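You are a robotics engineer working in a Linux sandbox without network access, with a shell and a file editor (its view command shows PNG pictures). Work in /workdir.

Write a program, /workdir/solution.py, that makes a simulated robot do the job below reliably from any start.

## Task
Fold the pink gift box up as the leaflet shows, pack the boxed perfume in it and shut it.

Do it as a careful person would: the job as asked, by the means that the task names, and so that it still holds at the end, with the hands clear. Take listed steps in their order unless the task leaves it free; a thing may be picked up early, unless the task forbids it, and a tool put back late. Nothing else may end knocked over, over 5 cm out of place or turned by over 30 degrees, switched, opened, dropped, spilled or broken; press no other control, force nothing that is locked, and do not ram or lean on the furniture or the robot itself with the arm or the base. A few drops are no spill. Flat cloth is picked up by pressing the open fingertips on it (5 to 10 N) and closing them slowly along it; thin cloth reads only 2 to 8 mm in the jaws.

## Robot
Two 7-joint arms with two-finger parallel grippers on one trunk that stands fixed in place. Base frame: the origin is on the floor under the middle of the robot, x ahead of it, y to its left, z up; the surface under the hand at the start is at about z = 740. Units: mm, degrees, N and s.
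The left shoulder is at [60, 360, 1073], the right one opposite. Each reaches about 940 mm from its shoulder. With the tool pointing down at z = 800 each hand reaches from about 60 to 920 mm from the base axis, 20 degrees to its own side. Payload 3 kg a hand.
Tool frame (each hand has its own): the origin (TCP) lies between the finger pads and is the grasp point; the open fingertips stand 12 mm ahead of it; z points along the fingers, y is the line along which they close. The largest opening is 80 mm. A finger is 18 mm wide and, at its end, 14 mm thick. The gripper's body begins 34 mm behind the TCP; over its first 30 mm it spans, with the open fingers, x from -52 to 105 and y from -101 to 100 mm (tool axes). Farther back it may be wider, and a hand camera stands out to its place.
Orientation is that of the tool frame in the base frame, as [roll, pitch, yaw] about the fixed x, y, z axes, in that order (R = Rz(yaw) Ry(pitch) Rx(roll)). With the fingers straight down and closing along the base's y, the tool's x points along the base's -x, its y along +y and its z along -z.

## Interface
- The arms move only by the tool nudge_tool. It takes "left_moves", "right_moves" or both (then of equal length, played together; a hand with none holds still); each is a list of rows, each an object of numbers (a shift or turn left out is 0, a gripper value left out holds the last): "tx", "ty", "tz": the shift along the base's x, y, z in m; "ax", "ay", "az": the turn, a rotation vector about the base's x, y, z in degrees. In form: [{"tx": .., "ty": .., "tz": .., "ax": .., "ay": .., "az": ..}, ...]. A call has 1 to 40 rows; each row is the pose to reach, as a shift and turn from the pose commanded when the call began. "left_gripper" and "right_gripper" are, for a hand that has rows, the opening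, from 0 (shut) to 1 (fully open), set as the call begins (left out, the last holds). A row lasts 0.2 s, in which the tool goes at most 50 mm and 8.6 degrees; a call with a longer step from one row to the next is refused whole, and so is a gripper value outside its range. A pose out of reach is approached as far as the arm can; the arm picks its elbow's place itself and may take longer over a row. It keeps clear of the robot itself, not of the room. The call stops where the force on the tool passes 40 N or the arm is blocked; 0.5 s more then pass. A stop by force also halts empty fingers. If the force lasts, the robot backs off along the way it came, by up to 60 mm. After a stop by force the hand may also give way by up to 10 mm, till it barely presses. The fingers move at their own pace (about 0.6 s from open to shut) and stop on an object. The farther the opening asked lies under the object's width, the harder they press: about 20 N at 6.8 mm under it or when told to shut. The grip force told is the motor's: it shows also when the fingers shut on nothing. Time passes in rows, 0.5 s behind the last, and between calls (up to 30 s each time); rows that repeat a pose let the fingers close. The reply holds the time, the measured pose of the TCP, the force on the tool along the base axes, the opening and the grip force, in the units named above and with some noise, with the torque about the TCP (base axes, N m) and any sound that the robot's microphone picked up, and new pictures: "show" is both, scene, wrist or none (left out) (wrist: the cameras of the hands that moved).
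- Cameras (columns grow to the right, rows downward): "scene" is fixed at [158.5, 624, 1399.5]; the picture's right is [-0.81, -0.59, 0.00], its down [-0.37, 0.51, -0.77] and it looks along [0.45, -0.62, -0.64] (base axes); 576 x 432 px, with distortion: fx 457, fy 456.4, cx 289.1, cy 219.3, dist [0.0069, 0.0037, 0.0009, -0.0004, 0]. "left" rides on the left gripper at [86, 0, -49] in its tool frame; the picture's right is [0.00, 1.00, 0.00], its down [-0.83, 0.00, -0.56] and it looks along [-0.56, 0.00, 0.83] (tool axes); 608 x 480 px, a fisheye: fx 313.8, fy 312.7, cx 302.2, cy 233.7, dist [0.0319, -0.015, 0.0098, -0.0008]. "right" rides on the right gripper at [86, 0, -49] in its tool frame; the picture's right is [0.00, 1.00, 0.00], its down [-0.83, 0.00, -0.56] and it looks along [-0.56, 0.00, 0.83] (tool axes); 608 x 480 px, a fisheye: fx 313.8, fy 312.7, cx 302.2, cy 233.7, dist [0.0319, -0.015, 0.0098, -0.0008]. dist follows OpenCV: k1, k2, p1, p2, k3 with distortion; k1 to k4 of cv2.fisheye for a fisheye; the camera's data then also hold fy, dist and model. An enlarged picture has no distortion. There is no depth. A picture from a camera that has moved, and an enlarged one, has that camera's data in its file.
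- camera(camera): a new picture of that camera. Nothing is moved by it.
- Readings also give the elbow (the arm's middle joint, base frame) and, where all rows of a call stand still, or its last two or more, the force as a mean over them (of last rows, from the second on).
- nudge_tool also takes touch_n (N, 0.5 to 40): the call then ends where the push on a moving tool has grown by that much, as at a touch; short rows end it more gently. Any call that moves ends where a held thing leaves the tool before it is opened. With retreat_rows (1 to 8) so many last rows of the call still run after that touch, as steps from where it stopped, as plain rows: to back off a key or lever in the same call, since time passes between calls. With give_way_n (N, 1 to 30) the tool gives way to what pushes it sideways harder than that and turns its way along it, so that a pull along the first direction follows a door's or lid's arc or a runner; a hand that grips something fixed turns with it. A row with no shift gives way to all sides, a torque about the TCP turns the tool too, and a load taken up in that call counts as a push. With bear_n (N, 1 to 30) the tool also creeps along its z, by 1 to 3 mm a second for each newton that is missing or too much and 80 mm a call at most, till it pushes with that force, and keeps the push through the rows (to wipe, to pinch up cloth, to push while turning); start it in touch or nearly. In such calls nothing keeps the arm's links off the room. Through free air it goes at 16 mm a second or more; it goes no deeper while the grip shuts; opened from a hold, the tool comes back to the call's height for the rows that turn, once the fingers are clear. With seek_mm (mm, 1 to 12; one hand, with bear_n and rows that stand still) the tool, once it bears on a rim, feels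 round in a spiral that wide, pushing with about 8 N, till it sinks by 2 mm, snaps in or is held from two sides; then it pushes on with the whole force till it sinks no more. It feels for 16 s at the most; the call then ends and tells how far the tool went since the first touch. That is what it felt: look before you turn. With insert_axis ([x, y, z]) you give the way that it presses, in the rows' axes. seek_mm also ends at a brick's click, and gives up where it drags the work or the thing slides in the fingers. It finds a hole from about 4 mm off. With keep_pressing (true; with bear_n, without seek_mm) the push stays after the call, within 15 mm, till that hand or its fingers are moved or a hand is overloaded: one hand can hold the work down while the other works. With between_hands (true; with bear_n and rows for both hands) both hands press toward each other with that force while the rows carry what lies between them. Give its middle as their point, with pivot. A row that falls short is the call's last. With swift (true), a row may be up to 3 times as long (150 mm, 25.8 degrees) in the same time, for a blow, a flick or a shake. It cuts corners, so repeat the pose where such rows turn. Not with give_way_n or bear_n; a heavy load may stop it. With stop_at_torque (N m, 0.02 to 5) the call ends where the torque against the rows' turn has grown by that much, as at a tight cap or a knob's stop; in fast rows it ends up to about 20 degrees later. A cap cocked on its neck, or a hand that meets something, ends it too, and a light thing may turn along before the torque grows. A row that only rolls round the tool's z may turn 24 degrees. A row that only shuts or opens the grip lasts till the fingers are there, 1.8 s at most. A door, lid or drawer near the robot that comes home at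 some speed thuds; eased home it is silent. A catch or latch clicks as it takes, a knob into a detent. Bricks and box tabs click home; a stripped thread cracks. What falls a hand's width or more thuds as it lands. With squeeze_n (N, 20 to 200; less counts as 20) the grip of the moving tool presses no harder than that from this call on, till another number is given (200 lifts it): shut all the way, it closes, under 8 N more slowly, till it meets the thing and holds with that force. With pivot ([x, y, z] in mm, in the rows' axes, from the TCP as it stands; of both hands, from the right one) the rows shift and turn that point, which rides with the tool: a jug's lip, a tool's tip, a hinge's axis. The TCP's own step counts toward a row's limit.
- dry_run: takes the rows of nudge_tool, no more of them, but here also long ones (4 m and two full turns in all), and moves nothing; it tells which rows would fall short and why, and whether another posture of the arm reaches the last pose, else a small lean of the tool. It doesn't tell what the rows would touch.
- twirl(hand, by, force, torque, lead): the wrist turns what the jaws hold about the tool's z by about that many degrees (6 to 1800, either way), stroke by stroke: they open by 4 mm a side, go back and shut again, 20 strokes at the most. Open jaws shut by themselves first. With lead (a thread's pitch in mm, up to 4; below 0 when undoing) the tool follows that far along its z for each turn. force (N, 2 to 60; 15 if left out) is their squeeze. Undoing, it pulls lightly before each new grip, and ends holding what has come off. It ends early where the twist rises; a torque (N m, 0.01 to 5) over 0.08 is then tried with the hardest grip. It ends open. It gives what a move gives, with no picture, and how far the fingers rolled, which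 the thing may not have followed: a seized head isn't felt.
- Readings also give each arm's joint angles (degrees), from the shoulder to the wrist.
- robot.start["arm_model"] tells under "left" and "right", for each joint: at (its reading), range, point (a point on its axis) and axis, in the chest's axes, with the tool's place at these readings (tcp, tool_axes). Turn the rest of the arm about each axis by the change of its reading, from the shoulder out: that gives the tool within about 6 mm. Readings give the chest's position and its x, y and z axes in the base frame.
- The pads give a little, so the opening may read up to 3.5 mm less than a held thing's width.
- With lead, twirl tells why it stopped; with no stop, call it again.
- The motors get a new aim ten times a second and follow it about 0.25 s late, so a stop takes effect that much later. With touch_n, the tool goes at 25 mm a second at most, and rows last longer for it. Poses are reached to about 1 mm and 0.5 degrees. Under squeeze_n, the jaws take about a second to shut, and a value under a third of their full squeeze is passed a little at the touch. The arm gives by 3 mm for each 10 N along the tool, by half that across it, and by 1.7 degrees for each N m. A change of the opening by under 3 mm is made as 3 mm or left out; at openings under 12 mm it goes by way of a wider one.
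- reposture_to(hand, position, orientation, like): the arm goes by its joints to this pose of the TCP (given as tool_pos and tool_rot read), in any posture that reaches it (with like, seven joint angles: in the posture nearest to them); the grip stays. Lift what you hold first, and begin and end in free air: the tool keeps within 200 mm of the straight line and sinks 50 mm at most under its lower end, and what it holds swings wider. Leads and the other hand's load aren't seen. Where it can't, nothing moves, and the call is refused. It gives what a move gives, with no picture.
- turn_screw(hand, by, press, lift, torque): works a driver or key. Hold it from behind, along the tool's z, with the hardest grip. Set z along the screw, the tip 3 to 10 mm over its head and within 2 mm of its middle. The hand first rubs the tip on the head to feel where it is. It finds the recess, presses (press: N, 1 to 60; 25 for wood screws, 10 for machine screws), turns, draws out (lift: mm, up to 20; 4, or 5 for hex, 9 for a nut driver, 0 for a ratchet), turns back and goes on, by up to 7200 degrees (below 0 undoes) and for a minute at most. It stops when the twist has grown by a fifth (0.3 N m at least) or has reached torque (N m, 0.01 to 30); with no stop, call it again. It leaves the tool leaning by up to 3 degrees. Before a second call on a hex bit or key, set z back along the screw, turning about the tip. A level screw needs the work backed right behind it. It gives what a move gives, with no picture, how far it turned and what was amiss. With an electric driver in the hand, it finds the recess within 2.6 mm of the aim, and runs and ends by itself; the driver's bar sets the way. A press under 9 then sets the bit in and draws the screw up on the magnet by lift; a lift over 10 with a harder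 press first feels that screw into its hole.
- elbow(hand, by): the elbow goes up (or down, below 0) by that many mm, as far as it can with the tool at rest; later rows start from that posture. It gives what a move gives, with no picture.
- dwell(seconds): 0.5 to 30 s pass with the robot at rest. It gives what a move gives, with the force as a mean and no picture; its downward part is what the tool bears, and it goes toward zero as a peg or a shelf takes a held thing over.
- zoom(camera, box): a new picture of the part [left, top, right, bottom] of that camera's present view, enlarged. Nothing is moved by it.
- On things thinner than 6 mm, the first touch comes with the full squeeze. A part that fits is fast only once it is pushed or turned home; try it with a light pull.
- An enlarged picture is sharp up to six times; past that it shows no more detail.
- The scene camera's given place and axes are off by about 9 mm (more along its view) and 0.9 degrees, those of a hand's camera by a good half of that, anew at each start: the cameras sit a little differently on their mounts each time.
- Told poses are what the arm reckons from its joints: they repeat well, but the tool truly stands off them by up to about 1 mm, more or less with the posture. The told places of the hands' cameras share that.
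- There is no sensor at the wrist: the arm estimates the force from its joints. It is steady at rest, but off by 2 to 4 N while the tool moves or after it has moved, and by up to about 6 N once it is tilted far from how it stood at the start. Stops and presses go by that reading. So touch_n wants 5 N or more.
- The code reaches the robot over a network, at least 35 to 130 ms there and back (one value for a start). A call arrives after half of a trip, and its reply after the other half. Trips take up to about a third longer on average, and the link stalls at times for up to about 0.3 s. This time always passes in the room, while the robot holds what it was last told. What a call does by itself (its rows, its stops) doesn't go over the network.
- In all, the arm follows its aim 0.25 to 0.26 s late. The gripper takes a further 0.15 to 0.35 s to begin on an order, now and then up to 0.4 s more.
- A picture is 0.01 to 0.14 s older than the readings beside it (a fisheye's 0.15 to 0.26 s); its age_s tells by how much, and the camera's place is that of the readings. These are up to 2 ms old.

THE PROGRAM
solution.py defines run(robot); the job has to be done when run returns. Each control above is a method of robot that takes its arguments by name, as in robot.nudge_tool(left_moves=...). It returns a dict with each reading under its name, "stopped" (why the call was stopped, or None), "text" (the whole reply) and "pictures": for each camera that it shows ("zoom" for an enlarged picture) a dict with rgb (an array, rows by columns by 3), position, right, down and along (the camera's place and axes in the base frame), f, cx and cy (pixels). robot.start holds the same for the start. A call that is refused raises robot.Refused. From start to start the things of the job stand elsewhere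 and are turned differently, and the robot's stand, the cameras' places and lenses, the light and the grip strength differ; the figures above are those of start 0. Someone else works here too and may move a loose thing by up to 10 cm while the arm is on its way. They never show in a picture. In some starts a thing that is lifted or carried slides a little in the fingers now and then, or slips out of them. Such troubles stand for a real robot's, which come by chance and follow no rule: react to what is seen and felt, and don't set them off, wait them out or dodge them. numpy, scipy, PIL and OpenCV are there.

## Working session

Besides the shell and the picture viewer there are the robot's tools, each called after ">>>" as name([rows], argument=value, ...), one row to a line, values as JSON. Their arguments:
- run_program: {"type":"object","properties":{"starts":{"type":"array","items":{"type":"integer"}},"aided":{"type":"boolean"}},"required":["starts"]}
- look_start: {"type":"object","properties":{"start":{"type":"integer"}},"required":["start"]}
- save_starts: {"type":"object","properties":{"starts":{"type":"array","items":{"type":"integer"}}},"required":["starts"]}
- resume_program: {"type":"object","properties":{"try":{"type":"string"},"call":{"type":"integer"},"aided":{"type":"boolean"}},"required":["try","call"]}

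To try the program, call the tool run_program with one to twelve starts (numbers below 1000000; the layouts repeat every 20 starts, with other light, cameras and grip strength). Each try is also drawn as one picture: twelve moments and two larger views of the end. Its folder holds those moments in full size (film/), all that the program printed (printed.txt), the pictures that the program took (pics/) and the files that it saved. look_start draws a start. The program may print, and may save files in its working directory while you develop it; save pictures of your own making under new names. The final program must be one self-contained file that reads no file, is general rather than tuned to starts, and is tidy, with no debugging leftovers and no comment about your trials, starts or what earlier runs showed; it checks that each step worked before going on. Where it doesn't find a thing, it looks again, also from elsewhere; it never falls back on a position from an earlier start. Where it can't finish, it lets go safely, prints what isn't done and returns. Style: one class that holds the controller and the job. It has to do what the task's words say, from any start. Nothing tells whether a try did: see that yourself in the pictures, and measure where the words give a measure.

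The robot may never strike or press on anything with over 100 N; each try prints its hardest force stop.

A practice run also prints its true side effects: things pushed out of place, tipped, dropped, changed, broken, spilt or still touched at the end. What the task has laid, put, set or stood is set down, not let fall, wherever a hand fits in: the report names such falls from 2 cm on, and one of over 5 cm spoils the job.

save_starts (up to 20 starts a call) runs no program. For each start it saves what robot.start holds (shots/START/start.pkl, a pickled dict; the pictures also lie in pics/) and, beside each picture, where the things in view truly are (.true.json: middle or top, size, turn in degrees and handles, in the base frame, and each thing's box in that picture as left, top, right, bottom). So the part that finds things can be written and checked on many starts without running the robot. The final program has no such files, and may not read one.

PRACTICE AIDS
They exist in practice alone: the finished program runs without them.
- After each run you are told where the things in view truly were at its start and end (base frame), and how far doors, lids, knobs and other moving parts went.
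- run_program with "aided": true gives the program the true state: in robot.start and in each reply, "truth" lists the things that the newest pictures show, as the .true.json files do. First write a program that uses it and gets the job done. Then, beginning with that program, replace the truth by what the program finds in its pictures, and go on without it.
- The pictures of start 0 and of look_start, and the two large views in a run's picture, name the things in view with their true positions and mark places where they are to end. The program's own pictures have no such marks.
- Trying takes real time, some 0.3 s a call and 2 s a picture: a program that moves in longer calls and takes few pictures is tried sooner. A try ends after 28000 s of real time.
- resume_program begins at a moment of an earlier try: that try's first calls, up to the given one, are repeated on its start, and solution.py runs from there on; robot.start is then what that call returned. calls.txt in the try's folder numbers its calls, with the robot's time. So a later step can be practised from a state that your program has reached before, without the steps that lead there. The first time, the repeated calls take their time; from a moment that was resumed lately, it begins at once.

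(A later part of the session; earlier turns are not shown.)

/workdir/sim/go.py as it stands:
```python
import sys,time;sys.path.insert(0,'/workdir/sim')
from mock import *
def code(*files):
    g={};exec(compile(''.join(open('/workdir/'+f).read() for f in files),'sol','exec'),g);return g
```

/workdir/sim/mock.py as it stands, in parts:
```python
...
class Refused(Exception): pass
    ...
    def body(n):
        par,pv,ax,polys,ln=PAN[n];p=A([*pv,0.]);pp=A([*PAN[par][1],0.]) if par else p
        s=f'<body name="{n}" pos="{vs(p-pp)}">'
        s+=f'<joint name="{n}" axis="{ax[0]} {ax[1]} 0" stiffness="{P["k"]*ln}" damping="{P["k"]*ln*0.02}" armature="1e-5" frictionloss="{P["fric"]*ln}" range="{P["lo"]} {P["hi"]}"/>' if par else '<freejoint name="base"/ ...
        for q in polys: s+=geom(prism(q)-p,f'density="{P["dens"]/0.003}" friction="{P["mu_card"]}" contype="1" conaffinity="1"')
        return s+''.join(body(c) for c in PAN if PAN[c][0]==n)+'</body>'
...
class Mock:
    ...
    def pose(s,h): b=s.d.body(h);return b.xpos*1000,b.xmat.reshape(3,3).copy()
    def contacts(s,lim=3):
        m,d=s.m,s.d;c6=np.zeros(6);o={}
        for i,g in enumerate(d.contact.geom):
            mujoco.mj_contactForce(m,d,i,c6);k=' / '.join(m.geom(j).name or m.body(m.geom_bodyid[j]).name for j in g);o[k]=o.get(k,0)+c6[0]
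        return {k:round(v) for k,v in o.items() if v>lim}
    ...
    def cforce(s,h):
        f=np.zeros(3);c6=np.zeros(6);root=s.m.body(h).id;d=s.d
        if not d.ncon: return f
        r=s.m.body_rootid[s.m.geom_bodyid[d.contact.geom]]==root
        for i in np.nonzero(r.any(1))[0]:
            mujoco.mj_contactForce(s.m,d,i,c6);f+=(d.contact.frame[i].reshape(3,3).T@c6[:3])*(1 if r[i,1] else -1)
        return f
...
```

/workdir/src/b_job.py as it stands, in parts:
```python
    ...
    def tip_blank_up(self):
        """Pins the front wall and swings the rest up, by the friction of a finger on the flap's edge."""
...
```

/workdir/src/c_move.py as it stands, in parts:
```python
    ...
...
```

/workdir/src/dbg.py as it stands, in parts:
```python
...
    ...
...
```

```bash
        self.look(SIDES, {'lid': (0, 90)})
        return self.angles['lid'] > 85

    def raise_lid(self):
        def push(angle, back=0, up=0):
            y, z = self.lid_face(angle, LID if angle < 0 else 88, 0)
            return self.at([0, y + 2 + back, z + up - 16 * (angle < 0)], hand(), (EDGE, 0, TIP))

        start = self.angles['lid']
        self.fly(RIGHT, [self.above(push(start, 15), 225), push(start, 15)], 40)
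        self.go(RIGHT, [push(angle) for angle in np.linspace(start, 45, 14)])
        self.wait(2)
        self.go(RIGHT, [push(30), push(15), push(0), push(0, 10, 75)])
        self.stand_by(RIGHT)
        self.look([RIGHT], {'lid': (-60, 60)})

    def tuck_lid(self):
        """One finger tips the lid while the other bends the flap in, so that it passes inside the front wall."""
        def push(angle, along, lean=0, opening=40, off=CARD / 2):
            return self.at([0, *self.lid_face(angle, along, off)], hand(0, lean, 90), (0, -opening / 2, TIP))

        start = min(self.angles['lid'], 50)
        ready = push(start, 86, 0, 80, 20)
        self.fly(RIGHT, [self.above(ready, 215), ready], 80)
        self.go(RIGHT, [push(angle, np.interp(angle, [24, 53], [86, 91]), 0, 80) for angle in np.linspace(start, 53, 7)])
        self.go(RIGHT, [push(53, 91, 0, opening) for opening in (70, 55, 46, 46)], 46)
        self.go(RIGHT, [push(53, along, lean, 46) for along, lean in ((88, -8), (84, -14), (78, -16), (73, -15))])
        self.go(RIGHT, [push(angle, 68, 39 - angle) for angle in (54, 54, 54, 54, 57, 60, 63, 66, 69, 71)], 40, step=10)
        self.go(RIGHT, [push(72, 69, -24), push(73, 71, -16), push(74, 72, -8), push(75, 73), push(76, 73, 8),
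                        push(77, 73, 15), push(77, 72, 18), push(77, 62, 17), push(77, 54, 15), push(77, 48, 13)])
        self.go(RIGHT, [push(angle, 48, 88.5 - angle, 40, 2.5) for angle in (80, 83, 86, 88)])
        self.go(RIGHT, [self.aim[RIGHT]] * 10, bear_n=15, insert_axis=[0, 0, -1])
        self.fly(RIGHT, [self.shifted(RIGHT, z=10), self.shifted(RIGHT, z=120)], check=False)

    # ------------------------------------------------------------------ holding things

    def press(self, side, point, axes, what, force=22, touch=(0, 0, TIP)):
        """Pins flat card to the table with the fingertips."""
        self.holds[side] = what
        self.go(side, [self.at([*point, z], axes, touch) for z in (45, 20, 10, 5, 2.5, 0.5)])
        self.bear(side, force, 0.6 * self.aim[side][1][:, 2] + [0, 0, -0.4])

    def bear(self, side, force, axis=(0, 0, -1)):
        self.go(side, [self.aim[side]] * 6, bear_n=force, insert_axis=unit(axis).tolist(), keep_pressing=True)

    def drag(self, side, goal):
        """Slides the pinned box over the table till it stands square at the goal."""
        position, axes = self.aim[side]
        offset = position - [*self.place[:2], 0]
        path = []
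        for x, y, yaw in np.linspace(self.place, [*goal, SQUARE], 9)[1:]:
            spin = turn([0, 0, yaw - self.place[2]])
            path.append(([x, y, 0] + spin @ offset, spin @ axes))
        self.go(side, path, step=18, turn_step=4)
        self.place = np.array([*goal, SQUARE])

    def hold_panel(self, side):
        """Holds the box by the flat side wall and frees the other hand."""
        if self.holds.get(side) != 'panel':
            axes = hand(outward(side))
            self.fly(side, [self.at([side * 190, 0, 100], axes)], 66)
            self.press(side, [side * 184, 0], axes, 'panel')
            self.hand_over(-side)

    def hold_wall(self, side):
        """Holds the box by pinching the front wall and frees the other hand."""
        self.release(side)
        self.release(-side)
        self.stand_by(-side, side, swivel=55)
        self.look(SIDES)
        y = self.on_panel('front wall', [0, -95, 0])[1]
        self.fly(side, [self.wall_grasp(side, y, 70), self.wall_grasp(side, y), self.wall_grasp(side)], 40)
        self.holds[side] = 'wall'
        self.grip(side, 0, squeeze_n=40)
        if not 1 < self.opening(side) < 8:
            raise InterruptedError('the front wall is not between the fingers')
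        self.angles['front wall'] = 90
        self.look([-side])

    def wall_grasp(self, side, y=-FLOOR_Y, back=0):
        return self.at([side * (48 + back * sin(25)), y, 33 + back * cos(25)], hand(outward(side), 25, outward(side)))

    def hold_rim(self, side):
        """Holds the box with level fingers on a side wall, clear of the lid, and frees the other hand."""
        def over(u, z):
            return self.at([side * u, -8, z], self.level(side), (-EDGE, 0, TIP))

        if self.holds.get(side) != 'rim':
            self.stand_by(side, level=True)
            self.fly(side, [over(130, 110), over(100, 85), over(84, 70)], 58)
            self.holds[side] = 'rim'
            self.go(side, [over(84, z) for z in (64, 61, 59)])
            self.bear(side, 20)
            self.hand_over(-side)

    def hand_over(self, side):
        self.release(side)
        self.stand_by(side)
        self.look([side])

    def release(self, side):
        what = self.holds.pop(side, None)
        if what == 'wall':
            self.grip(side, 30, check=False)
            self.fly(side, [self.shifted(side, side * 28, -4, 65), self.shifted(side, side * 60, -50, 90)], check=False)
        elif what == 'rim':
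            self.fly(side, [self.shifted(side, z=25), self.shifted(side, side * 70, 0, 60)], check=False)
            self.stand_by(side, level=True)
        elif what:
            self.fly(side, [self.shifted(side, z=z) for z in (8, 13, 18, 24, 32, 45, 80)], check=False)

    def grasp_perfume(self, height):
        """Takes the perfume by its long sides, the fingertips that far above its underside."""
        def over(z):
            heading = (self.perfume[2] - SQUARE + 110) % 180 - 110
            return np.array([*self.perfume[:2], TABLE_Z + z + TIP]), turn([0, 0, SQUARE]) @ hand(heading)

        for _ in range(TRIES):
            before = self.perfume.copy()
            self.fly(RIGHT, [over(130)], 76)
            if not self.look_for_perfume():
                raise InterruptedError('the perfume is not in sight')
            if np.linalg.norm(self.perfume[:2] - before[:2]) < 15:
                break
        self.go(RIGHT, [over(60), over(38), over(26), over(height)])
        self.grip(RIGHT, 0, rows=7, squeeze_n=20)
        if not 26 < self.opening(RIGHT) < 50:
            raise InterruptedError('the perfume is not between the fingers')

    def let_go(self):
        """Opens both hands and takes them clear of the box, from wherever they are."""
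        for side in sorted(SIDES, key=self.holds.__contains__):
            try:
                self.aim[side] = position, axes = self.measured(side)
                if side in self.holds:
                    self.release(side)
                elif position[2] < TABLE_Z + 230:
                    self.grip(side, min(self.opening(side) + 20, 80), check=False)
                    away = position - 60 * axes[:, 2], axes
                    self.fly(side, [away, self.above(away, 270)], step=20, check=False)
                self.stand_by(side, level=axes[2, 2] > -0.35)
            except (InterruptedError, self.robot.Refused) as reason:
                print(f'The {SIDES[side]} hand is not clear:', reason)

    # ------------------------------------------------------------------ places on the box

    def box_axes(self):
        return turn([0, 0, self.place[2]])

    def at(self, point, axes, touch=(0, 0, TIP)):
        """The tool's pose that brings `touch`, a point of the tool, to a point of the box's frame."""
        return [*self.place[:2], TABLE_Z] + self.box_axes() @ (point - axes @ touch), self.box_axes() @ axes

    def shifted(self, side, x=0, y=0, z=0):
        return self.aim[side][0] + self.box_axes() @ [x, y, z], self.aim[side][1]

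    @staticmethod
    def above(pose, height):
        return np.array([*pose[0][:2], TABLE_Z + height]), pose[1]

    @staticmethod
    def level(side):
        return hand(outward(-side), 78, outward(side))

    def is_at(self, goal):
        return np.linalg.norm(self.place[:2] - goal) < 20 and abs(self.place[2] - SQUARE) < 6

    @staticmethod
    def panel_frames(angles):
        """For each panel, the turn and shift from the flat blank's middle plane into the box's frame."""
        frames = {None: (np.eye(3), np.array([0, 0, CARD / 2]))}
        spins = turn([np.multiply((*axis, 0), angles[name]) for name, (_, _, axis, _) in PANELS.items()])
        for (name, (parent, point, _, _)), spin in zip(PANELS.items(), spins):
            axes, shift = frames[parent]
            frames[name] = axes @ spin, shift + axes @ ((np.eye(3) - spin) @ (*point, 0))
        return frames

    def on_panel(self, name, point):
        axes, shift = self.panel_frames(self.angles)[name]
        return axes @ point + shift

    @staticmethod
    def wall_face(angle, along):
        """Distance from the middle and height of a point on the outside of the front or back wall."""
        return (FLOOR_Y + along * cos(angle) + CARD / 2 * sin(angle),
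                CARD / 2 + along * sin(angle) - CARD / 2 * cos(angle))

    @staticmethod
    def ear_face(side, wall, angle, along, z):
        """A point on the outside of an ear whose wall leans out as a folded wall does."""
        y = FLOOR_Y + 0.14 * (z - CARD / 2) - along * sin(angle) + CARD / 2 * cos(angle)
        return np.array([side * (85 + along * cos(angle) + CARD / 2 * sin(angle)), y if wall == 'back' else -y, z])

    @staticmethod
    def lid_face(angle, along, off):
        return FLOOR_Y - along * sin(angle) + off * cos(angle), RIM + along * cos(angle) + off * sin(angle)

EOF
cat > c_move.py <<'EOF'
    # ------------------------------------------------------------------ moving the arms

    def measured(self, side):
        angles = self.reading[f'{SIDES[side]}_tool_rot']
        return (np.array(self.reading[f'{SIDES[side]}_tool_pos'], float),
                Rotation.from_euler('xyz', angles, degrees=True).as_matrix())

    def opening(self, side):
        return self.reading[f'{SIDES[side]}_opening']

    def wait(self, seconds):
        self.reading = self.robot.dwell(seconds=seconds)

    def go(self, side, path, opening=None, **options):
        self.move({side: path}, {} if opening is None else {side: opening}, **options)

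    def fly(self, side, path, opening=None, **options):
        """A move that ends in free air."""
        self.go(side, path, opening, free=True, **options)

    def grip(self, side, opening, rows=4, **options):
        self.go(side, [self.aim[side]] * rows, opening, **options)

    def move(self, paths, openings=None, step=40, turn_step=8, free=False, check=True, carrying=False, **options):
        """Takes the hands through their poses together."""
        rows = self.subdivide(paths, step, turn_step)
        for first in range(0, len(rows), 20):
            batch = rows[first:first + 20]
            arguments = {f'{SIDES[side]}_gripper': float(value) / 80 for side, value in (openings or {}).items()}
            for side in paths:
                position, axes = self.aim[side]
                arguments[f'{SIDES[side]}_moves'] = [
                    dict(zip(('tx', 'ty', 'tz', 'ax', 'ay', 'az'),
                             np.r_[(row[side][0] - position) / 1000, turn_between(axes, row[side][1])].tolist()))
                    for row in batch]
            self.reading = self.robot.nudge_tool(**arguments, **options)
            self.aim.update(batch[-1])
            stopped = self.reading['stopped']
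            if stopped or 'bear_n' in options:
                self.aim.update({side: self.measured(side) for side in paths})
            if stopped and (carrying or 'left the tool' not in stopped):
                raise InterruptedError(stopped)
        for side in paths:
            short = np.linalg.norm(self.measured(side)[0] - self.aim[side][0]) > 16
            if free or short:
                self.aim[side] = self.measured(side)
            if check and short:
                raise InterruptedError(f'the {SIDES[side]} hand fell short')

    def subdivide(self, paths, step, turn_step):
        rows, last = [], {side: self.aim[side] for side in paths}
        for index in range(max(map(len, paths.values()))):
            goal = {side: path[min(index, len(path) - 1)] for side, path in paths.items()}
            ways = {side: (goal[side][0] - last[side][0], turn_between(last[side][1], goal[side][1])) for side in paths}
            count = int(max(max(np.linalg.norm(shift) / step, np.linalg.norm(spin) / turn_step)
                            for shift, spin in ways.values()) - 1e-6) + 1
            rows += [{side: (last[side][0] + shift * part, turn(spin * part) @ last[side][1])
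                      for side, (shift, spin) in ways.items()} for part in np.arange(1, count + 1) / count]
            last = goal
        return rows

    def stand_by(self, *sides, swivel=None, level=False, high=False):
        """Takes free hands to their side of the box, from where their cameras overlook it."""
        paths = {}
        for side in sides:
            pose = (self.at([side * 240, 0, 200], self.level(side)) if level else
                    self.at([side * (90 if high else 200), -20, 220], hand(-90 + 65 * side)))
            position, axes = self.aim[side] = self.measured(side)
            if level != (axes[2, 2] > -0.35):
                self.swing(side, pose, 10 if level else swivel or 40)
            elif swivel and abs(self.arm(side, self.reading[f'{SIDES[side]}_joint angles'])[3] - swivel) > 20:
                self.fly(side, [pose])
                self.swing(side, pose, swivel)
            elif np.linalg.norm(position - pose[0]) > 15 or np.linalg.norm(turn_between(axes, pose[1])) > 8:
                paths[side] = [pose, pose]
        if paths:
            self.move(paths, dict.fromkeys(paths, 80), free=True)

    def swing(self, side, pose, swivel):
        """Goes to a pose by the joints, in the roomiest posture whose elbow is swung out that far."""
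        low, high = np.transpose(self.robot.start['arm_model'][SIDES[side]]['range'])

        def room(joints):
            miss = np.linalg.norm(self.arm(side, joints)[0] - pose[0])
            return min(*(joints - low), *(high - joints), joints[5] - 5) - miss

        guesses = [[-10, 20 + swivel / 2, 10 + swivel, 125, roll, 60, 0] for roll in (-90, 0, 80)]
        joints = max((self.solve_arm(side, guess, pose, swivel) for guess in guesses), key=room)
        self.reading = self.robot.reposture_to(
            hand=SIDES[side], position=pose[0].tolist(), like=joints.tolist(),
            orientation=Rotation.from_matrix(pose[1]).as_euler('xyz', degrees=True).tolist())
        self.aim[side] = self.measured(side)
        if self.reading['stopped']:
            raise InterruptedError(self.reading['stopped'])

    def arm(self, side, joints):
        """The tool's position and axes, its Jacobian and the elbow's outward swivel at these joint angles."""
        model = self.robot.start['arm_model'][SIDES[side]]
        axes, shift, points, hinges = np.eye(3), np.array(self.robot.start['chest position']), [], []
        spins = turn(unit(model['axis']) * np.subtract(joints, model['at'])[:, None])
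        for point, hinge, spin in zip(np.array(model['point']), unit(model['axis']), spins):
            points.append(axes @ point + shift)
            hinges.append(axes @ hinge)
            axes, shift = axes @ spin, shift + axes @ (point - spin @ point)
        position = axes @ model['tcp'] + shift
        jacobian = np.vstack([np.cross(hinges, position - points).T / 300, np.transpose(hinges)])
        reach, elbow = unit(points[5] - points[1]), points[3] - points[1]
        across = unit(np.cross(reach, [0, 0, 1]))
        swivel = np.degrees(np.arctan2(side * elbow @ across, elbow @ np.cross(across, reach)))
        return position, axes @ np.transpose(model['tool_axes']), jacobian, swivel

    def solve_arm(self, side, guess, pose, swivel):
        joints = np.array(guess, float)
        for _ in range(30):
            position, axes, jacobian, now = self.arm(side, joints)
            error = np.r_[np.degrees((pose[0] - position) / 300), turn_between(axes, pose[1]), swivel - now]
            if np.linalg.norm(error) < 0.1:
                break
            jacobian = np.vstack([jacobian, [self.arm(side, joints + nudge)[3] - now for nudge in np.eye(7)]])
            change = jacobian.T @ np.linalg.solve(jacobian @ jacobian.T + 1e-4 * np.eye(7), error)
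            joints += change * min(1, 17 / np.abs(change).max())
            if joints[5] < 0:
                joints[4:] = joints[4] + 180, -joints[5], joints[6] + 180
        joints[[4, 6]] = (joints[[4, 6]] + [180, 225]) % 360 - [180, 225]
        return joints

EOF
cat > d_see.py <<'EOF'
    # ------------------------------------------------------------------ looking

    def survey(self):
        """Looks at the table from several sides, learns how the cameras sit and chooses where to work."""
        def views(x, y, *poses):
            paths = {side: [(np.array([x, y - side * out, TABLE_Z + z]),
                             turn([0, 0, SQUARE]) @ hand(-90 + side * twist, lean, 90))] * 2
                     for side, (out, z, twist, lean) in zip(SIDES, poses)}
            self.move(paths, dict.fromkeys(SIDES, 80), free=True)
            return [self.picture(side) for side in SIDES]

        pictures = views(470, 50, (200, 330, 10, 15), (200, 330, 0, 15))
        self.find_blank(pictures)
        x, y = np.clip(self.place[:2] + [30, 0], (450, 30), (580, 200))
        pictures += views(x, y, (200, 220, 85, 0), (200, 220, 85, 0))
        pictures += views(x - 20, y, (150, 150, 15, 0), (150, 150, 15, 0))
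        return self.study(pictures)

    def look_again(self):
        free = [side for side in SIDES if side not in self.holds]
        for side in free:
            self.stand_by(side, level=self.aim[side][1][2, 2] > -0.35)
        self.look(free, lost=True)

    def picture(self, side):
        self.reading = self.robot.camera(camera=SIDES[side])
        return dict(self.reading['pictures'][SIDES[side]], side=side)

EOF
cat > z_tail.py <<'EOF'

def run(robot):
    GiftBoxPacker(robot).run()
EOF
cat > dbg.py <<'EOF'

import pickle, sys, inspect
SHORT={'front wall':'F','back wall':'B','lid':'LID','tuck flap':'TUCK','left front ear':'lfe','right front ear':'rfe','left back ear':'lbe','right back ear':'rbe','left outer wall':'lo','right outer wall':'ro','left wall top':'lt','right wall top':'rt','left inner wall':'li','right inner wall':'ri','left lid wing':'lw','right lid wing':'rw'}
def fm(v,n=0): return ','.join(f'{x+0:.{n}f}' for x in v)
def trueplace(now):
    M={'pink gift box':('centre',(0,0)),'front wall':('pivot',(0.15,-54)),'back wall':('pivot',(-0.1,54)),'left outer wall':('pivot',(-88.3,-0.3)),'right outer wall':('pivot',(88.25,0.05)),'inside':('top',(-0.1,3.9))}
    t=now.get('pink gift box',{}).get('tilt',0) or 0
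    a=[(p[0],-54+(p[1]+54)*cos(t)) for n,(k,p) in M.items() if n in now];b=[now[n][k][:2] for n,(k,p) in M.items() if n in now]
    for n,p,par in (('left wall top',(-146.2,-0.5),'left outer wall'),('right wall top',(146.3,0.2),'right outer wall'),('lid',(-0.3,111.9),'back wall')):
        if n in now and par in now and t<2: p0=np.array(M[par][1]);a.append(p0+(np.array(p)-p0)*cos(now[par]['now']));b.append(now[n]['pivot'][:2])
    if len(a)<3: return None
    a=np.array(a);b=np.array(b);a0=a-a.mean(0);b0=b-b.mean(0)
    y=np.degrees(np.arctan2((a0[:,0]*b0[:,1]-a0[:,1]*b0[:,0]).sum(),(a0*b0).sum()))
    return np.r_[b.mean(0)-turn([0,0,y])[:2,:2]@a.mean(0),y]
class Spy:
    """logs every call"""
    def __init__(s,robot): s.r=robot;s.start=robot.start;s.Refused=robot.Refused;s.n=0;s.T={};s.now={};s.f=open('log.txt','w');s.note(robot.start)
    def note(s,r):
        s.now={t['name'].replace('pink gift box ',''):t for t in r.get('truth') or []};s.T.update(s.now)
    def say(s,*a): print(*a,file=s.f,flush=True)
    def __getattr__(s,name):
        def call(**k):
            st=[f for f in inspect.stack(0)[1:8] if f.function not in('move','go','fly','grip','wait','call','picture','<listcomp>','<genexpr>','bear')]
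            tag=f'{st[0].function}:{st[0].lineno}';s.n+=1
            if hasattr(s.r,'tag'): s.r.tag=(tag,'fly' in [f.function for f in inspect.stack(0)[1:5]] or st[0].function in('stand_by','swing'))
            r=getattr(s.r,name)(**k);s.note(r);c=s.c
            if name=='camera': return r
            o=f'[{s.n}] {tag} t={r["clock"]:.0f}'
            for h in SIDES.values():
                if h+'_moves' in k or k.get('hand')==h or name=='dwell' or (LEFT if h=='left' else RIGHT) in c.holds:
                    B=c.box_axes().T;o+=f' {h[0].upper()}'
                    if h+'_moves' in k or name!='nudge_tool': o+=f" p={fm(B@(np.array(r[h+'_tool_pos'])-[*c.place[:2],740]))} o={r[h+'_opening']:.0f}"
                    o+=f" F={fm(B@r[h+'_wrist_force'])}"
            if name=='reposture_to': o+=f" q={fm(r[k['hand']+'_joint angles'])} asked={fm(k['like'])}"
            if 'bear_n' in k: o+=f" bear={k['bear_n']}"
            if r['stopped']: o+=' STOP '+r['stopped'].replace('the force on the tool passed its limit','').split('(the read')[0][:70]
            if r.get('heard'): o+=f" HEARD {r['heard']}"
            o+=' | '+' '.join(f'{v}={s.now[n]["now"]:.0f}' for n,v in SHORT.items() if n in s.now and abs(s.now[n]['now'])>2.5 and abs(s.now[n]['now']-90)>1.5)
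            p=trueplace(s.now)
            if p is not None: o+=f' | d={fm(np.r_[c.box_axes()[:2,:2].T@(p-c.place)[:2],p[2]-c.place[2]])}'+(f" tilt={s.now['pink gift box']['tilt']}" if s.now.get('pink gift box',{}).get('tilt') else '')
            s.say(o);return r
        return call
class Dev(GiftBoxPacker):
    TRUTH=True;STOP=None
    def __init__(s,robot):
        spy=Spy(robot);spy.c=s;super().__init__(spy);s.rec=[];s.shots=[];s.seen={}
    def attempt(s,step,again):
        name=getattr(step,'func',step).__name__+str(getattr(step,'args',''))
        if s.STOP and name.startswith(s.STOP): raise SystemExit
        s.stepname=name;s.robot.say('##',name,again);ok=super().attempt(step,again)
        s.robot.say('   q',*[f"{h[0]} {fm(s.reading[h+'_joint angles'])} sw={s.arm(sd,s.reading[h+'_joint angles'])[3]:.0f}" for sd,h in SIDES.items()],'place',fm(s.place))
        if not ok: print('FAILED',name,again,'call',s.robot.n);s.robot.say('## FAILED')
        return ok
    def picture(s,side):
        if hasattr(s.robot.r,'tag'): s.reading=s.robot.camera(camera=SIDES[side]);p={}
        else: p=super().picture(side)
        s.seen.update(s.robot.now)
        s.shots.append(dict(n=s.robot.n,side=side,reading={k:v for k,v in s.reading.items() if k not in('pictures','truth','text')}));return p
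    def record(s,kind,**k):
        s.rec.append(dict(kind=kind,step=s.stepname,shots=s.shots,truth=s.seen,holds=dict(s.holds),**k));seen=s.seen;s.shots=[];s.seen={}
        pickle.dump(s.rec,open('looks.pkl','wb'));return seen
    def prior(s): return dict(place=s.place.copy(),angles=dict(s.angles),perfume=None if s.perfume is None else s.perfume.copy(),mounts={k:v.copy() for k,v in s.mounts.items()})
    def adopt(s,seen):
        p=trueplace(seen)
        if p is not None: s.place=p
        s.angles.update({n:s.robot.T[n]['now'] for n in SHORT if n in s.robot.T})
    def trueperfume(s):
        t=s.robot.T['boxed perfume'];return np.array([*t['centre'][:2],t['yaw'],32.])
    def look(s,sides,folds=None,resting='floor',lost=False):
        prior=s.prior();[s.picture(x) for x in sides]
        s.adopt(s.record('look',prior=prior,folds=folds,resting=resting,lost=lost))
    def find_blank(s,pictures): s.adopt(s.seen)
    def study(s,pictures):
        s.adopt(s.record('survey',prior=s.prior()));s.perfume=s.trueperfume()
        P=np.vstack([v[3] for v in PANELS.values()])@s.box_axes()[:2,:2].T+s.place[:2]
        s.bench=np.array([max(P[:,0].min()+108,415),WORK_PLACE[1]]);s.parking=np.array([max(s.perfume[0]+10,460),s.bench[1]-365]);return True
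    def look_for_perfume(s):
        prior=s.prior();s.picture(RIGHT);s.record('perfume',prior=prior);s.perfume=s.trueperfume();return True
def run(robot):
    try: Dev(robot).run()
    except SystemExit: pass
EOF
cat > /workdir/mk.sh <<'EOF'
#!/bin/bash
# ./mk.sh            -> final;   ./mk.sh dbg.py [more] -> development build
cd /workdir/src; if [ $# = 0 ]; then cat a_head.py b_job.py c_move.py d_see.py z_tail.py; else cat a_head.py b_job.py c_move.py d_see.py "$@"; fi > /workdir/solution.py
EOF
cd /workdir; python - <<'EOF'
s=open('sim/mock.py').read()
s=s.replace("    def arms(s):\n","""    def clear(s,hs):
        if not s.tag[1]: return
        m,d=s.m,s.d
        if not hasattr(s,'gs'): s.gs={h:[i for i in range(m.ngeom) if m.geom(i).name.startswith(h+' ') and m.geom_contype[i]>1] for h in s.g};s.gb=[i for i in range(1,m.ngeom) if m.geom_contype[i]==1]
        for h in hs:
            for i in s.gs[h]:
                for j in s.gb:
                    if np.linalg.norm(d.geom_xpos[i]-d.geom_xpos[j])>m.geom_rbound[i]+m.geom_rbound[j]+0.008: continue
                    e=mujoco.mj_geomDistance(m,d,i,j,0.008,None)*1000
                    if e<6: k=f'near {m.geom(i).name.rstrip("-1")}/{m.body(m.geom_bodyid[j]).name}';s.warn[k]=min(round(e),s.warn.get(k,99))
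    def arms(s):
""")
s=s.replace("            s.watch();s.arms()\n","            s.watch();s.arms();s.clear(rows)\n")
s=s.replace("s.run(0.03);s.watch()","s.run(0.03);s.watch();s.clear([h])")
s=s.replace("s.frames=[];s.warn={};","s.frames=[];s.warn={};s.tag=('',False);")
s=s.replace("print('    !!',s.warn)","print('    !!',s.ncall-1,s.tag[0],s.warn)")
open('sim/mock.py','w').write(s)
EOF
cat > sim/full.py <<'EOF'
import sys,os;sys.path.insert(0,'/workdir/sim')
from go import *
n=int(sys.argv[1]);os.makedirs(f'/tmp/mock{n}',exist_ok=True);os.chdir(f'/tmp/mock{n}')
m=Mock(n,mu_finger=0.6,lo=-130)
nt=m.nudge_tool
def nudge(**k):
    r=nt(**k)
    for h in('left','right'):
        a=m.angles()
        if k.get('bear_n',0)>25 and h+'_moves' in k and a[h+' outer wall']>85 and a[h+' wall top']+a[h+' inner wall']>165 and h not in done:
            m.lock(h);r['heard']='click';done.append(h)
            for w in (('front wall','back wall') if len(done)==2 else ('back wall',)): m.m.joint(w).range[:]=np.radians([88,90.5])
    return r
done=[];m.nudge_tool=nudge
g=code(*['src/'+f for f in('a_head.py','b_job.py','c_move.py','d_see.py','dbg.py')]);g['Dev'].STOP=sys.argv[2] if len(sys.argv)>2 else None
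try: g['run'](m)
finally: pickle.dump((m.frames,m.arm),open('fr.pkl','wb'))
EOF
time python sim/full.py 0 2>&1 | cut -c1-250
```

```text
    !! 26 release:576 {'near right pad/base': 2, 'near right tip/base': 0}
FAILED square_blank 0 call 29
    !! 41 release:576 {'near right pad/base': 2, 'near right tip/base': 2}
    !! 55 release:576 {'near right pad/front wall': 1, 'near right tip/front wall': 0}
FAILED lift_walls 0 call 55
    !! 70 release:576 {'near right pad/front wall': 1, 'near right tip/front wall': 1}
FAILED lift_walls 1 call 70
    !! 86 release:576 {'near right pad/front wall': 0, 'near right tip/front wall': 0}
    !! 92 release:576 {'near right pad/base': 1, 'near right tip/base': 0, 'near right tip/right outer wall': 4}
    !! 103 fold_front_wall:232 {'arms close': (25, 7, 10)}
    !! 113 release:576 {'near right pad/right inner wall': 1, 'near right tip/right inner wall': 0}
    !! 130 fold_back_ear:284 {'near left pad/left back ear': 2}
    !! 134 fold_back_ear:289 {'touch front wall / left camera': ''}
    !! 140 fold_front_ear:307 {'near left shank/left front ear': 2}
    !! 151 release:576 {'near right pad/right inner wall': 0, 'near right tip/right inner wall': 1}
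    !! 164 fold_front_ear:307 {'near right shank/right front ear': 2}
    !! 172 release:576 {'near left pad/left inner wall': 0, 'near left tip/left inner wall': 1}
    !! 176 hold_wall:538 {'near left pad/front wall': 0}
    !! 190 roll_side_wall:381 {'arms close': (24, 10, 7)}
    !! 196 roll_side_wall:385 {'touch right wall top / right body': ''}
    !! 223 roll_side_wall:381 {'arms close': (25, 7, 10)}
    !! 233 roll_side_wall:391 {'touch left wall top / left body': ''}
    !! 234 roll_side_wall:392 {'near left pad/left outer wall': 5, 'near left pad/left inner wall': 5}
    !! 239 fold_wing:410 {'touch right cable / right lid wing': '', 'touch lid / right body': ''}
    !! 240 fold_wing:410 {'touch right cable / right lid wing': ''}
    !! 247 hold_rim:556 {'near left pad/left lid wing': 6}
    !! 250 release:570 {'touch right wall top / right body': ''}
    !! 251 release:571 {'near right pad/right wall top': 0, 'near right tip/right wall top': 0}
    !! 278 pack_perfume:448 {'touch right lid wing / right body': ''}
    !! 280 pack_perfume:450 {'touch lid / right body': ''}
    !! 287 raise_lid:477 {'arms close': (17, 9, 7)}
    !! 300 tuck_lid:499 {'near right pad/lid': 0, 'near right pad/tuck flap': 6, 'near right tip/lid': 0, 'near right tip/tuck flap': 2}
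    !! 301 release:573 {'near left pad/lid': 4, 'near left pad/left lid wing': 3, 'near left tip/lid': 0}
FAILED shut_lid 0 call 306
    !! 309 hold_rim:556 {'near left pad/lid': 0, 'near left pad/left lid wing': 4, 'near left tip/lid': 0, 'near left tip/left lid wing': 5}
    !! 321 tuck_lid:499 {'near right pad/lid': 0, 'near right tip/lid': 0, 'near right tip/tuck flap': 2}
    !! 322 release:573 {'near left pad/lid': 4, 'near left pad/left lid wing': 4, 'near left tip/lid': 4}
FAILED shut_lid 1 call 327
    !! 330 hold_rim:556 {'near left pad/lid': 6, 'near left pad/left lid wing': 4, 'near left tip/left lid wing': 6}
    !! 342 tuck_lid:499 {'near right pad/lid': 0, 'near right tip/lid': 0, 'near right tip/tuck flap': 3}
    !! 343 release:573 {'near left pad/lid': 5, 'near left pad/left lid wing': 4, 'near left tip/lid': 5}
FAILED shut_lid 2 call 348
Not done: shut the lid
real	4m1.792s
user	4m1.671s
sys	0m0.136s
```

```bash
cd /workdir; sed -n '14,28p;40,52p' /tmp/mock0/log.txt | cut -c1-170; grep -E "^\[(23[5-9]|24[0-9]|25[0-2]|27[6-9]|28[0-9]|29[0-9]|30[0-6])\]" /tmp/mock0/log.txt | cut -c1-170; grep "   q" /tmp/mock0/log.txt | uniq | cut -c1-120
```

```text
   q l 12,7,-5,140,1,33,-9 sw=-1 r -20,16,26,130,-13,36,-74 sw=7 place 532,153,-80
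## square_blank 0
[19] square_blank:157 t=23 L p=-285,51,240 o=80 F=0,0,0 |  | d=0,0,-0
[20] square_blank:158 t=26 R p=0,30,142 o=80 F=0,0,0 |  | d=0,0,-0
[23] press:506 t=28 R p=-0,30,15 o=80 F=0,0,9 |  | d=-0,0,-0
[24] press:507 t=30 R p=-0,30,15 o=80 F=-0,0,18 bear=18 |  | d=-0,0,-0
[25] drag:520 t=32 R p=83,-2,15 o=80 F=-6,3,18 |  | d=58,-25,-7
[26] release:576 t=34 R p=0,30,90 o=80 F=0,0,0 |  | d=-21,3,3
[27] stand_by:740 t=37 L p=-200,-20,232 o=80 F=0,0,0 R p=200,-20,232 o=80 F=0,0,0 |  | d=-21,3,3
   q l 11,-9,0,145,0,44,-53 sw=-0 r 0,-2,28,137,1,45,-38 sw=-1 place 518,91,-87
## FAILED
## square_blank 1
[30] stand_by:740 t=38 L p=-200,-20,232 o=80 F=0,0,0 |  | d=0,-0,-0
[31] stand_by:740 t=39 R p=200,-20,232 o=80 F=0,0,0 |  | d=0,-0,-0
[34] square_blank:157 t=40 L p=-290,15,240 o=80 F=0,0,0 |  | d=-0,-0,-0
[48] tip_blank_up:191 t=62 L p=-111,232,12 o=30 F=0,-0,7 R F=0,-0,22 |  | d=-0,-0,0
[49] tip_blank_up:193 t=64 L p=-94,233,12 o=29 F=-5,3,0 R F=2,-1,22 |  | d=2,-0,-1
[50] tip_blank_up:196 t=68 L p=-89,25,287 o=30 F=0,0,0 R F=1,-0,22 |  | d=4,-0,-2
[51] tip_blank_up:197 t=71 L p=-89,25,287 o=30 F=0,0,0 R p=10,-86,15 o=80 F=1,-1,22 |  | d=3,-0,-2
[52] tip_blank_up:198 t=73 L p=-128,203,138 o=30 F=0,0,0 R F=1,-1,22 |  | d=3,-0,-2
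[53] tip_blank_up:199 t=75 L p=-207,200,180 o=80 F=0,0,0 R F=1,-1,22 |  | d=3,-0,-2
[55] release:576 t=77 R p=9,-85,89 o=80 F=0,0,0 |  | d=-0,0,0
   q l -10,31,10,102,37,55,-24 sw=5 r 24,29,24,123,-22,32,63 sw=11 place 515,73,-91
## FAILED
## lift_walls 1
[56] stand_by:740 t=80 L p=-200,-20,232 o=80 F=0,0,0 |  | d=-0,0,0
[57] stand_by:740 t=82 R p=200,-20,232 o=80 F=0,0,0 |  | d=-0,0,0
[60] tip_blank_up:187 t=85 L p=-170,200,142 o=30 F=0,0,0 R p=10,-86,82 o=80 F=0,0,0 |  | d=-0,0,-0
[235] stand_by:740 t=407 L p=-200,-20,232 o=80 F=0,0,0 R F=0,2,15 | B=87 lt=83 li=88 | d=-0,2,-1
[237] swing:752 t=411 L p=-252,-0,202 o=80 F=0,0,0 R p=54,-55,42 o=3 F=0,2,15 q=-42,24,25,125,58,85,34 asked=-42,24,25,125,58,85,34 | B=87 lt=83 li=87 | d=0,-0,0
[238] fold_wing:409 t=413 L p=-133,106,112 o=40 F=0,0,0 R F=0,2,15 | B=87 lt=83 li=87 | d=0,-0,0
[239] fold_wing:410 t=417 L p=-79,51,112 o=40 F=-7,2,1 R F=3,1,15 | B=87 LID=8 lt=83 li=86 lw=117 | d=1,0,-1 tilt=1
[240] fold_wing:410 t=418 L p=-72,55,112 o=40 F=-6,1,1 R F=2,3,15 | B=87 LID=6 lt=83 li=86 lw=125 | d=3,3,-2 tilt=2
[241] fold_wing:412 t=419 L p=-65,50,112 o=27 F=-5,0,0 R F=2,3,15 | B=87 lt=83 li=86 lw=133 | d=3,2,-2 tilt=1
[242] fold_wing:412 t=421 L p=-65,58,112 o=13 F=-4,0,-0 R F=2,2,15 | B=87 lt=83 li=86 lw=157 | d=3,2,-2 tilt=1
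[243] fold_wing:413 t=425 L p=-65,58,112 o=13 F=-4,0,-0 R p=55,-55,42 o=4 F=1,2,15 | B=87 lt=83 li=86 lw=157 | d=3,2,-2 tilt=1
[244] fold_wing:414 t=427 L p=-139,43,112 o=40 F=0,0,0 R F=1,0,15 | B=87 lt=83 li=86 lw=93 | d=1,-0,-0
[245] stand_by:740 t=428 L p=-252,0,202 o=80 F=0,0,0 R F=1,0,15 | B=87 lt=83 li=86 lw=93 | d=1,-0,-0
[247] hold_rim:556 t=430 L p=-94,-8,81 o=58 F=0,0,0 R F=1,0,15 | B=87 lt=83 li=86 lw=93 | d=-0,0,-0
[248] hold_rim:558 t=431 L p=-94,-8,73 o=58 F=-0,1,10 R F=0,0,15 | B=87 lt=83 li=86 lw=93 | d=-0,0,-0
[249] hold_rim:559 t=433 L p=-94,-7,73 o=58 F=-0,2,20 R F=-0,0,15 bear=20 | B=87 lt=84 li=86 lw=93 | d=-0,0,-0
[250] release:570 t=435 L F=-1,2,20 R p=54,-54,37 o=30 F=0,0,1 | B=87 lt=84 li=86 lw=93 | d=-0,0,-0
[251] release:571 t=436 L F=-1,2,20 R p=114,-104,127 o=30 F=0,0,0 | B=87 lt=84 li=86 lw=93 | d=-0,0,-0
[252] stand_by:740 t=438 L F=-1,2,20 R p=200,-20,232 o=80 F=0,0,0 | B=87 lt=83 li=86 lw=93 | d=-0,0,-0
[276] grasp_perfume:591 t=483 L F=1,-2,20 R p=350,113,27 o=76 F=0,0,0 | B=87 LID=-51 TUCK=72 lt=84 li=86 lw=93 rw=95 | d=-0,0,-0
[277] grasp_perfume:592 t=485 L F=1,-2,20 R p=350,113,27 o=45 F=0,-0,0 | B=87 LID=-51 TUCK=72 lt=84 li=86 lw=93 rw=95 | d=-0,0,-0
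[278] pack_perfume:448 t=490 L F=1,-1,20 R p=22,2,99 o=45 F=-0,-0,-1 | B=87 LID=-52 TUCK=72 lt=84 li=86 lw=93 rw=95 | d=-0,0,-0
[279] pack_perfume:448 t=491 L F=1,-1,20 R p=-0,2,52 o=45 F=-0,-0,-1 | B=87 LID=-55 TUCK=72 lt=84 li=86 lw=93 rw=95 | d=-0,0,-0
[280] pack_perfume:450 t=492 L F=2,-2,20 R p=-0,2,31 o=45 F=-0,1,2 | B=87 LID=-80 TUCK=70 lt=84 li=86 lw=93 rw=95 | d=0,0,-0
[281] pack_perfume:451 t=494 L F=2,-2,20 R p=0,2,31 o=56 F=0,-0,3 | B=87 LID=-79 TUCK=70 lt=84 li=86 lw=93 rw=95 | d=0,0,-0
[282] pack_perfume:452 t=495 L F=2,-1,20 R p=0,-20,142 o=56 F=0,0,0 | B=87 LID=-52 TUCK=70 lt=84 li=86 lw=93 rw=95 | d=0,0,-0
[283] stand_by:740 t=497 L F=1,-1,20 R p=90,-20,232 o=80 F=0,0,0 | B=87 LID=-51 TUCK=70 lt=84 li=86 lw=93 rw=95 | d=0,0,-0
[286] raise_lid:476 t=500 L F=1,-1,20 R p=0,161,121 o=40 F=0,0,0 | B=87 LID=-51 TUCK=70 lt=84 li=86 lw=93 rw=95 | d=-0,-0,-0
[287] raise_lid:477 t=503 L F=2,2,20 R p=-0,3,134 o=40 F=-1,1,2 | B=88 LID=48 TUCK=69 lt=84 li=86 lw=93 rw=95 | d=-0,0,-0
[288] raise_lid:478 t=505 L p=-93,-7,73 o=58 F=2,2,20 R p=-0,3,134 o=40 F=-1,1,2 | B=88 LID=48 TUCK=69 lt=84 li=86 lw=93 rw=95 | d=-0,0,-0
[289] raise_lid:479 t=507 L F=2,1,20 R p=0,75,234 o=40 F=0,0,0 | B=88 LID=14 TUCK=69 lt=84 li=86 lw=93 rw=95 | d=-0,0,-0
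[290] stand_by:740 t=509 L F=1,1,20 R p=200,-20,232 o=80 F=0,0,0 | B=88 LID=13 TUCK=69 lt=84 li=86 lw=93 rw=95 | d=-0,0,-0
[292] tuck_lid:490 t=511 L F=1,1,20 R p=0,14,160 o=80 F=0,0,0 | B=88 LID=13 TUCK=69 lt=84 li=86 lw=93 rw=95 | d=-0,0,-0
[293] tuck_lid:491 t=513 L F=2,3,20 R p=0,-57,127 o=80 F=0,2,0 | B=88 LID=55 TUCK=69 lt=84 li=86 lw=93 rw=95 | d=0,0,-0
[294] tuck_lid:492 t=515 L F=2,2,20 R p=0,-41,128 o=46 F=0,-0,2 | B=88 LID=55 TUCK=68 lt=84 li=86 lw=93 rw=95 | d=0,-0,-0
[295] tuck_lid:493 t=516 L F=3,2,20 R p=-0,-29,111 o=46 F=-0,-2,3 | B=88 LID=56 TUCK=93 lt=84 li=86 lw=93 rw=95 | d=0,-0,-0
[296] tuck_lid:494 t=519 L F=2,3,20 R p=-0,-34,83 o=40 F=-0,-5,2 | B=88 LID=73 TUCK=108 lt=84 li=86 lw=94 rw=95 | d=-0,-0,-0
[297] tuck_lid:495 t=521 L F=3,2,20 R p=0,-9,89 o=40 F=0,-1,3 | LID=78 TUCK=98 lt=84 li=86 lw=95 rw=95 | d=0,-1,-1
[298] tuck_lid:497 t=523 L F=3,2,20 R p=-0,-14,76 o=40 F=-0,-1,2 | B=88 lt=84 li=86 lw=98 rw=95 | d=0,-1,-1
[299] tuck_lid:498 t=526 L F=3,2,20 R p=-0,-14,71 o=40 F=-0,-1,15 bear=15 | B=88 LID=94 TUCK=85 lt=84 li=86 lw=99 rw=95 | d=-0,-1,-1
[300] tuck_lid:499 t=527 L F=3,2,20 R p=0,-14,187 o=40 F=0,0,0 | B=88 LID=82 TUCK=95 lt=84 li=86 lw=96 rw=95 | d=-0,-1,-1
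[301] release:573 t=528 L p=-164,-9,127 o=58 F=0,0,0 | B=88 LID=73 TUCK=100 lt=84 li=86 lw=94 rw=95 | d=-0,-1,-1
[302] stand_by:740 t=530 L p=-252,-0,202 o=80 F=0,0,0 | B=88 LID=51 TUCK=75 lt=84 li=86 lw=93 rw=95 | d=-0,-1,-1
[303] stand_by:740 t=532 R p=200,-20,232 o=80 F=0,0,0 | B=88 LID=47 TUCK=72 lt=84 li=86 lw=93 rw=94 | d=-0,-1,-1
[304] shut_lid:466 t=534 L p=-252,0,202 o=80 F=0,0,0 R p=200,-20,232 o=80 F=0,0,0 | B=88 LID=46 TUCK=72 lt=84 li=86 lw=93 rw=94 | d=-0,-1,-1
   q l 12,7,-5,140,1,33,-9 sw=-1 r 32,23,5,115,-3,41,24 sw=2 place 532,153,-80
   q l 12,7,-5,140,1,33,-9 sw=-1 r -20,16,26,130,-13,36,-74 sw=7 place 532,153,-80
   q l 11,-9,0,145,0,44,-53 sw=-0 r 0,-2,28,137,1,45,-38 sw=-1 place 518,91,-87
   q l 12,-9,-0,145,-0,44,-53 sw=0 r -5,-2,33,137,2,45,-38 sw=-1 place 515,76,-89
   q l -10,31,10,102,37,55,-24 sw=5 r 24,29,24,123,-22,32,63 sw=11 place 515,73,-91
   q l -22,34,26,100,27,52,-19 sw=14 r 20,29,27,123,-25,33,67 sw=13 place 514,69,-93
   q l -55,-16,67,141,21,47,-73 sw=-15 r -13,-6,42,140,5,45,-36 sw=-4 place 514,65,-95
   q l -53,-15,65,142,19,46,-72 sw=-14 r -0,33,24,132,-38,21,-29 sw=13 place 516,65,-95
   q l -54,-14,65,141,18,46,-72 sw=-13 r -0,33,24,132,-38,21,-29 sw=13 place 513,66,-94
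   q l -82,53,100,138,-58,69,-17 sw=55 r -62,53,98,135,-58,70,9 sw=55 place 513,66,-94
   q l -80,65,101,137,-65,78,-13 sw=67 r -41,66,64,127,-84,56,-7 sw=58 place 513,65,-95
   q l -81,59,100,137,-61,73,-15 sw=60 r -41,66,64,127,-84,56,-7 sw=58 place 514,66,-95
   q l -61,69,67,131,-88,59,-30 sw=62 r -59,70,100,134,-69,83,15 sw=73 place 514,66,-95
   q l -61,69,67,131,-88,59,-30 sw=62 r -61,59,98,134,-62,74,11 sw=61 place 515,66,-95
   q l -59,73,65,138,-85,38,-25 sw=67 r -61,61,98,134,-63,76,12 sw=63 place 516,65,-94
   q l -83,47,99,138,-53,65,-20 sw=49 r -36,76,65,127,-95,37,4 sw=68 place 519,65,-95
   q l -43,24,26,125,58,84,34 sw=11 r -36,76,65,127,-95,37,5 sw=68 place 518,65,-96
   q l -29,42,31,127,69,63,22 sw=22 r -52,15,52,145,83,67,27 sw=12 place 518,64,-96
   q l -29,42,31,127,69,63,22 sw=21 r -36,-10,65,139,13,46,-40 sw=-9 place 517,65,-96
   q l -29,42,31,127,69,63,22 sw=21 r -18,12,57,126,-13,48,-11 sw=10 place 517,65,-96
   q l -42,26,27,123,56,85,35 sw=11 r -28,-9,57,140,10,45,-37 sw=-8 place 516,65,-97
   q l -42,26,27,122,56,85,35 sw=12 r -34,-11,63,140,14,46,-39 sw=-10 place 516,65,-98
   q l -43,27,27,122,55,85,36 sw=12 r -41,-15,70,140,20,47,-42 sw=-15 place 516,65,-98
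```

```bash
cd /workdir; cat > /tmp/t3.py <<'EOF'
import sys,os;sys.path.insert(0,'/workdir/sim')
from go import *
os.chdir('/tmp')
m=Mock(0,pose=(515,76,-89),mu_finger=0.6,lo=-130);m.armcheck=False
m.d.joint(m.m.body('perfume').jntadr[0]).qpos[1]=-0.35
g=code(*['src/'+f for f in('a_head.py','b_job.py','c_move.py','d_see.py','dbg.py')])
c=g['Dev'](m);c.stepname='x';c.look([1]);c.stand_by(-1,1)
w=m.watch
def watch():
    w()
    if 'tip_blank_up:19' in m.tag[0]: print(m.tag[0],np.round(m.pose('left')[0]-[0,0,752],1),round(m.d.body('tuck flap').xpos[2]*1000-741.5,1),{k:v for k,v in m.contacts(0.2).items() if 'left tip' in k or 'left pad' in k},np.round(m.cforce('left'),1))
m.watch=watch
c.tip_blank_up()
EOF
python /tmp/t3.py | sed -n 5,32p
```

```text
tip_blank_up:191 [745.4 191.   18.8] 0.0 {} [0. 0. 0.]
tip_blank_up:191 [745.4 191.    6.7] 0.0 {} [0. 0. 0.]
tip_blank_up:191 [745.4 191.    1.7] 0.0 {} [0. 0. 0.]
tip_blank_up:191 [745.4 191.   -0. ] 0.0 {'table / left pad1': 2, 'table / left tip1': 1, 'table / left pad-1': 2, 'table / left tip-1': 2} [ 0. -0.  7.]
tip_blank_up:193 [7.454e+02 1.910e+02 1.000e-01] 0.0 {} [0. 0. 0.]
tip_blank_up:193 [7.454e+02 1.860e+02 4.000e-01] 0.0 {} [0. 0. 0.]
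tip_blank_up:193 [7.455e+02 1.817e+02 4.000e-01] 0.0 {} [0. 0. 0.]
tip_blank_up:193 [7.458e+02 1.788e+02 4.000e-01] 0.0 {'tuck flap / left tip-1': 3} [ 1.3  3.  -0.1]
tip_blank_up:193 [7.462e+02 1.761e+02 4.000e-01] 0.0 {'tuck flap / left tip-1': 4} [ 2.4  4.1 -0.2]
tip_blank_up:193 [7.464e+02 1.737e+02 5.000e-01] 0.0 {'tuck flap / left tip-1': 5} [2.8 4.7 0. ]
tip_blank_up:196 [746.3 173.1   4.5] 3.9 {'tuck flap / left tip-1': 4} [ 2.3  4.2 -0.1]
tip_blank_up:196 [745.9 172.7  11.6] 10.7 {'tuck flap / left tip-1': 4} [ 1.7  4.4 -0.2]
tip_blank_up:196 [745.  171.8  23.2] 21.6 {'tuck flap / left tip-1': 4} [ 0.5  3.6 -0.3]
tip_blank_up:196 [743.2 171.1  37.6] 35.5 {'tuck flap / left tip-1': 4} [-0.1  3.8 -0.5]
tip_blank_up:196 [739.9 170.1  56.4] 53.7 {'tuck flap / left tip-1': 3} [ 0.2  3.2 -0.6]
tip_blank_up:196 [735.2 169.   75.7] 71.9 {'tuck flap / left tip-1': 3} [-0.9  3.3 -1. ]
tip_blank_up:196 [729.4 167.2  94.9] 5.1 {} [0. 0. 0.]
tip_blank_up:196 [718.7 166.4 121.2] -0.0 {} [0. 0. 0.]
tip_blank_up:196 [704.7 166.  147.6] -0.0 {} [0. 0. 0.]
tip_blank_up:196 [688.  165.5 172.4] -0.0 {} [0. 0. 0.]
tip_blank_up:196 [668.8 164.9 195.3] -0.0 {} [0. 0. 0.]
tip_blank_up:196 [647.2 164.9 216.1] -0.0 {} [0. 0. 0.]
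tip_blank_up:196 [623.7 165.  234.5] -0.0 {} [0. 0. 0.]
tip_blank_up:196 [598.3 165.2 250.4] -0.0 {} [0. 0. 0.]
tip_blank_up:196 [571.4 165.3 263.5] -0.0 {} [0. 0. 0.]
tip_blank_up:196 [543.3 165.4 273.7] -0.0 {} [0. 0. 0.]
tip_blank_up:198 [538.6 165.4 275.3] -0.0 {} [0. 0. 0.]
tip_blank_up:198 [562.1 165.3 267.2] -0.0 {} [0. 0. 0.]
```

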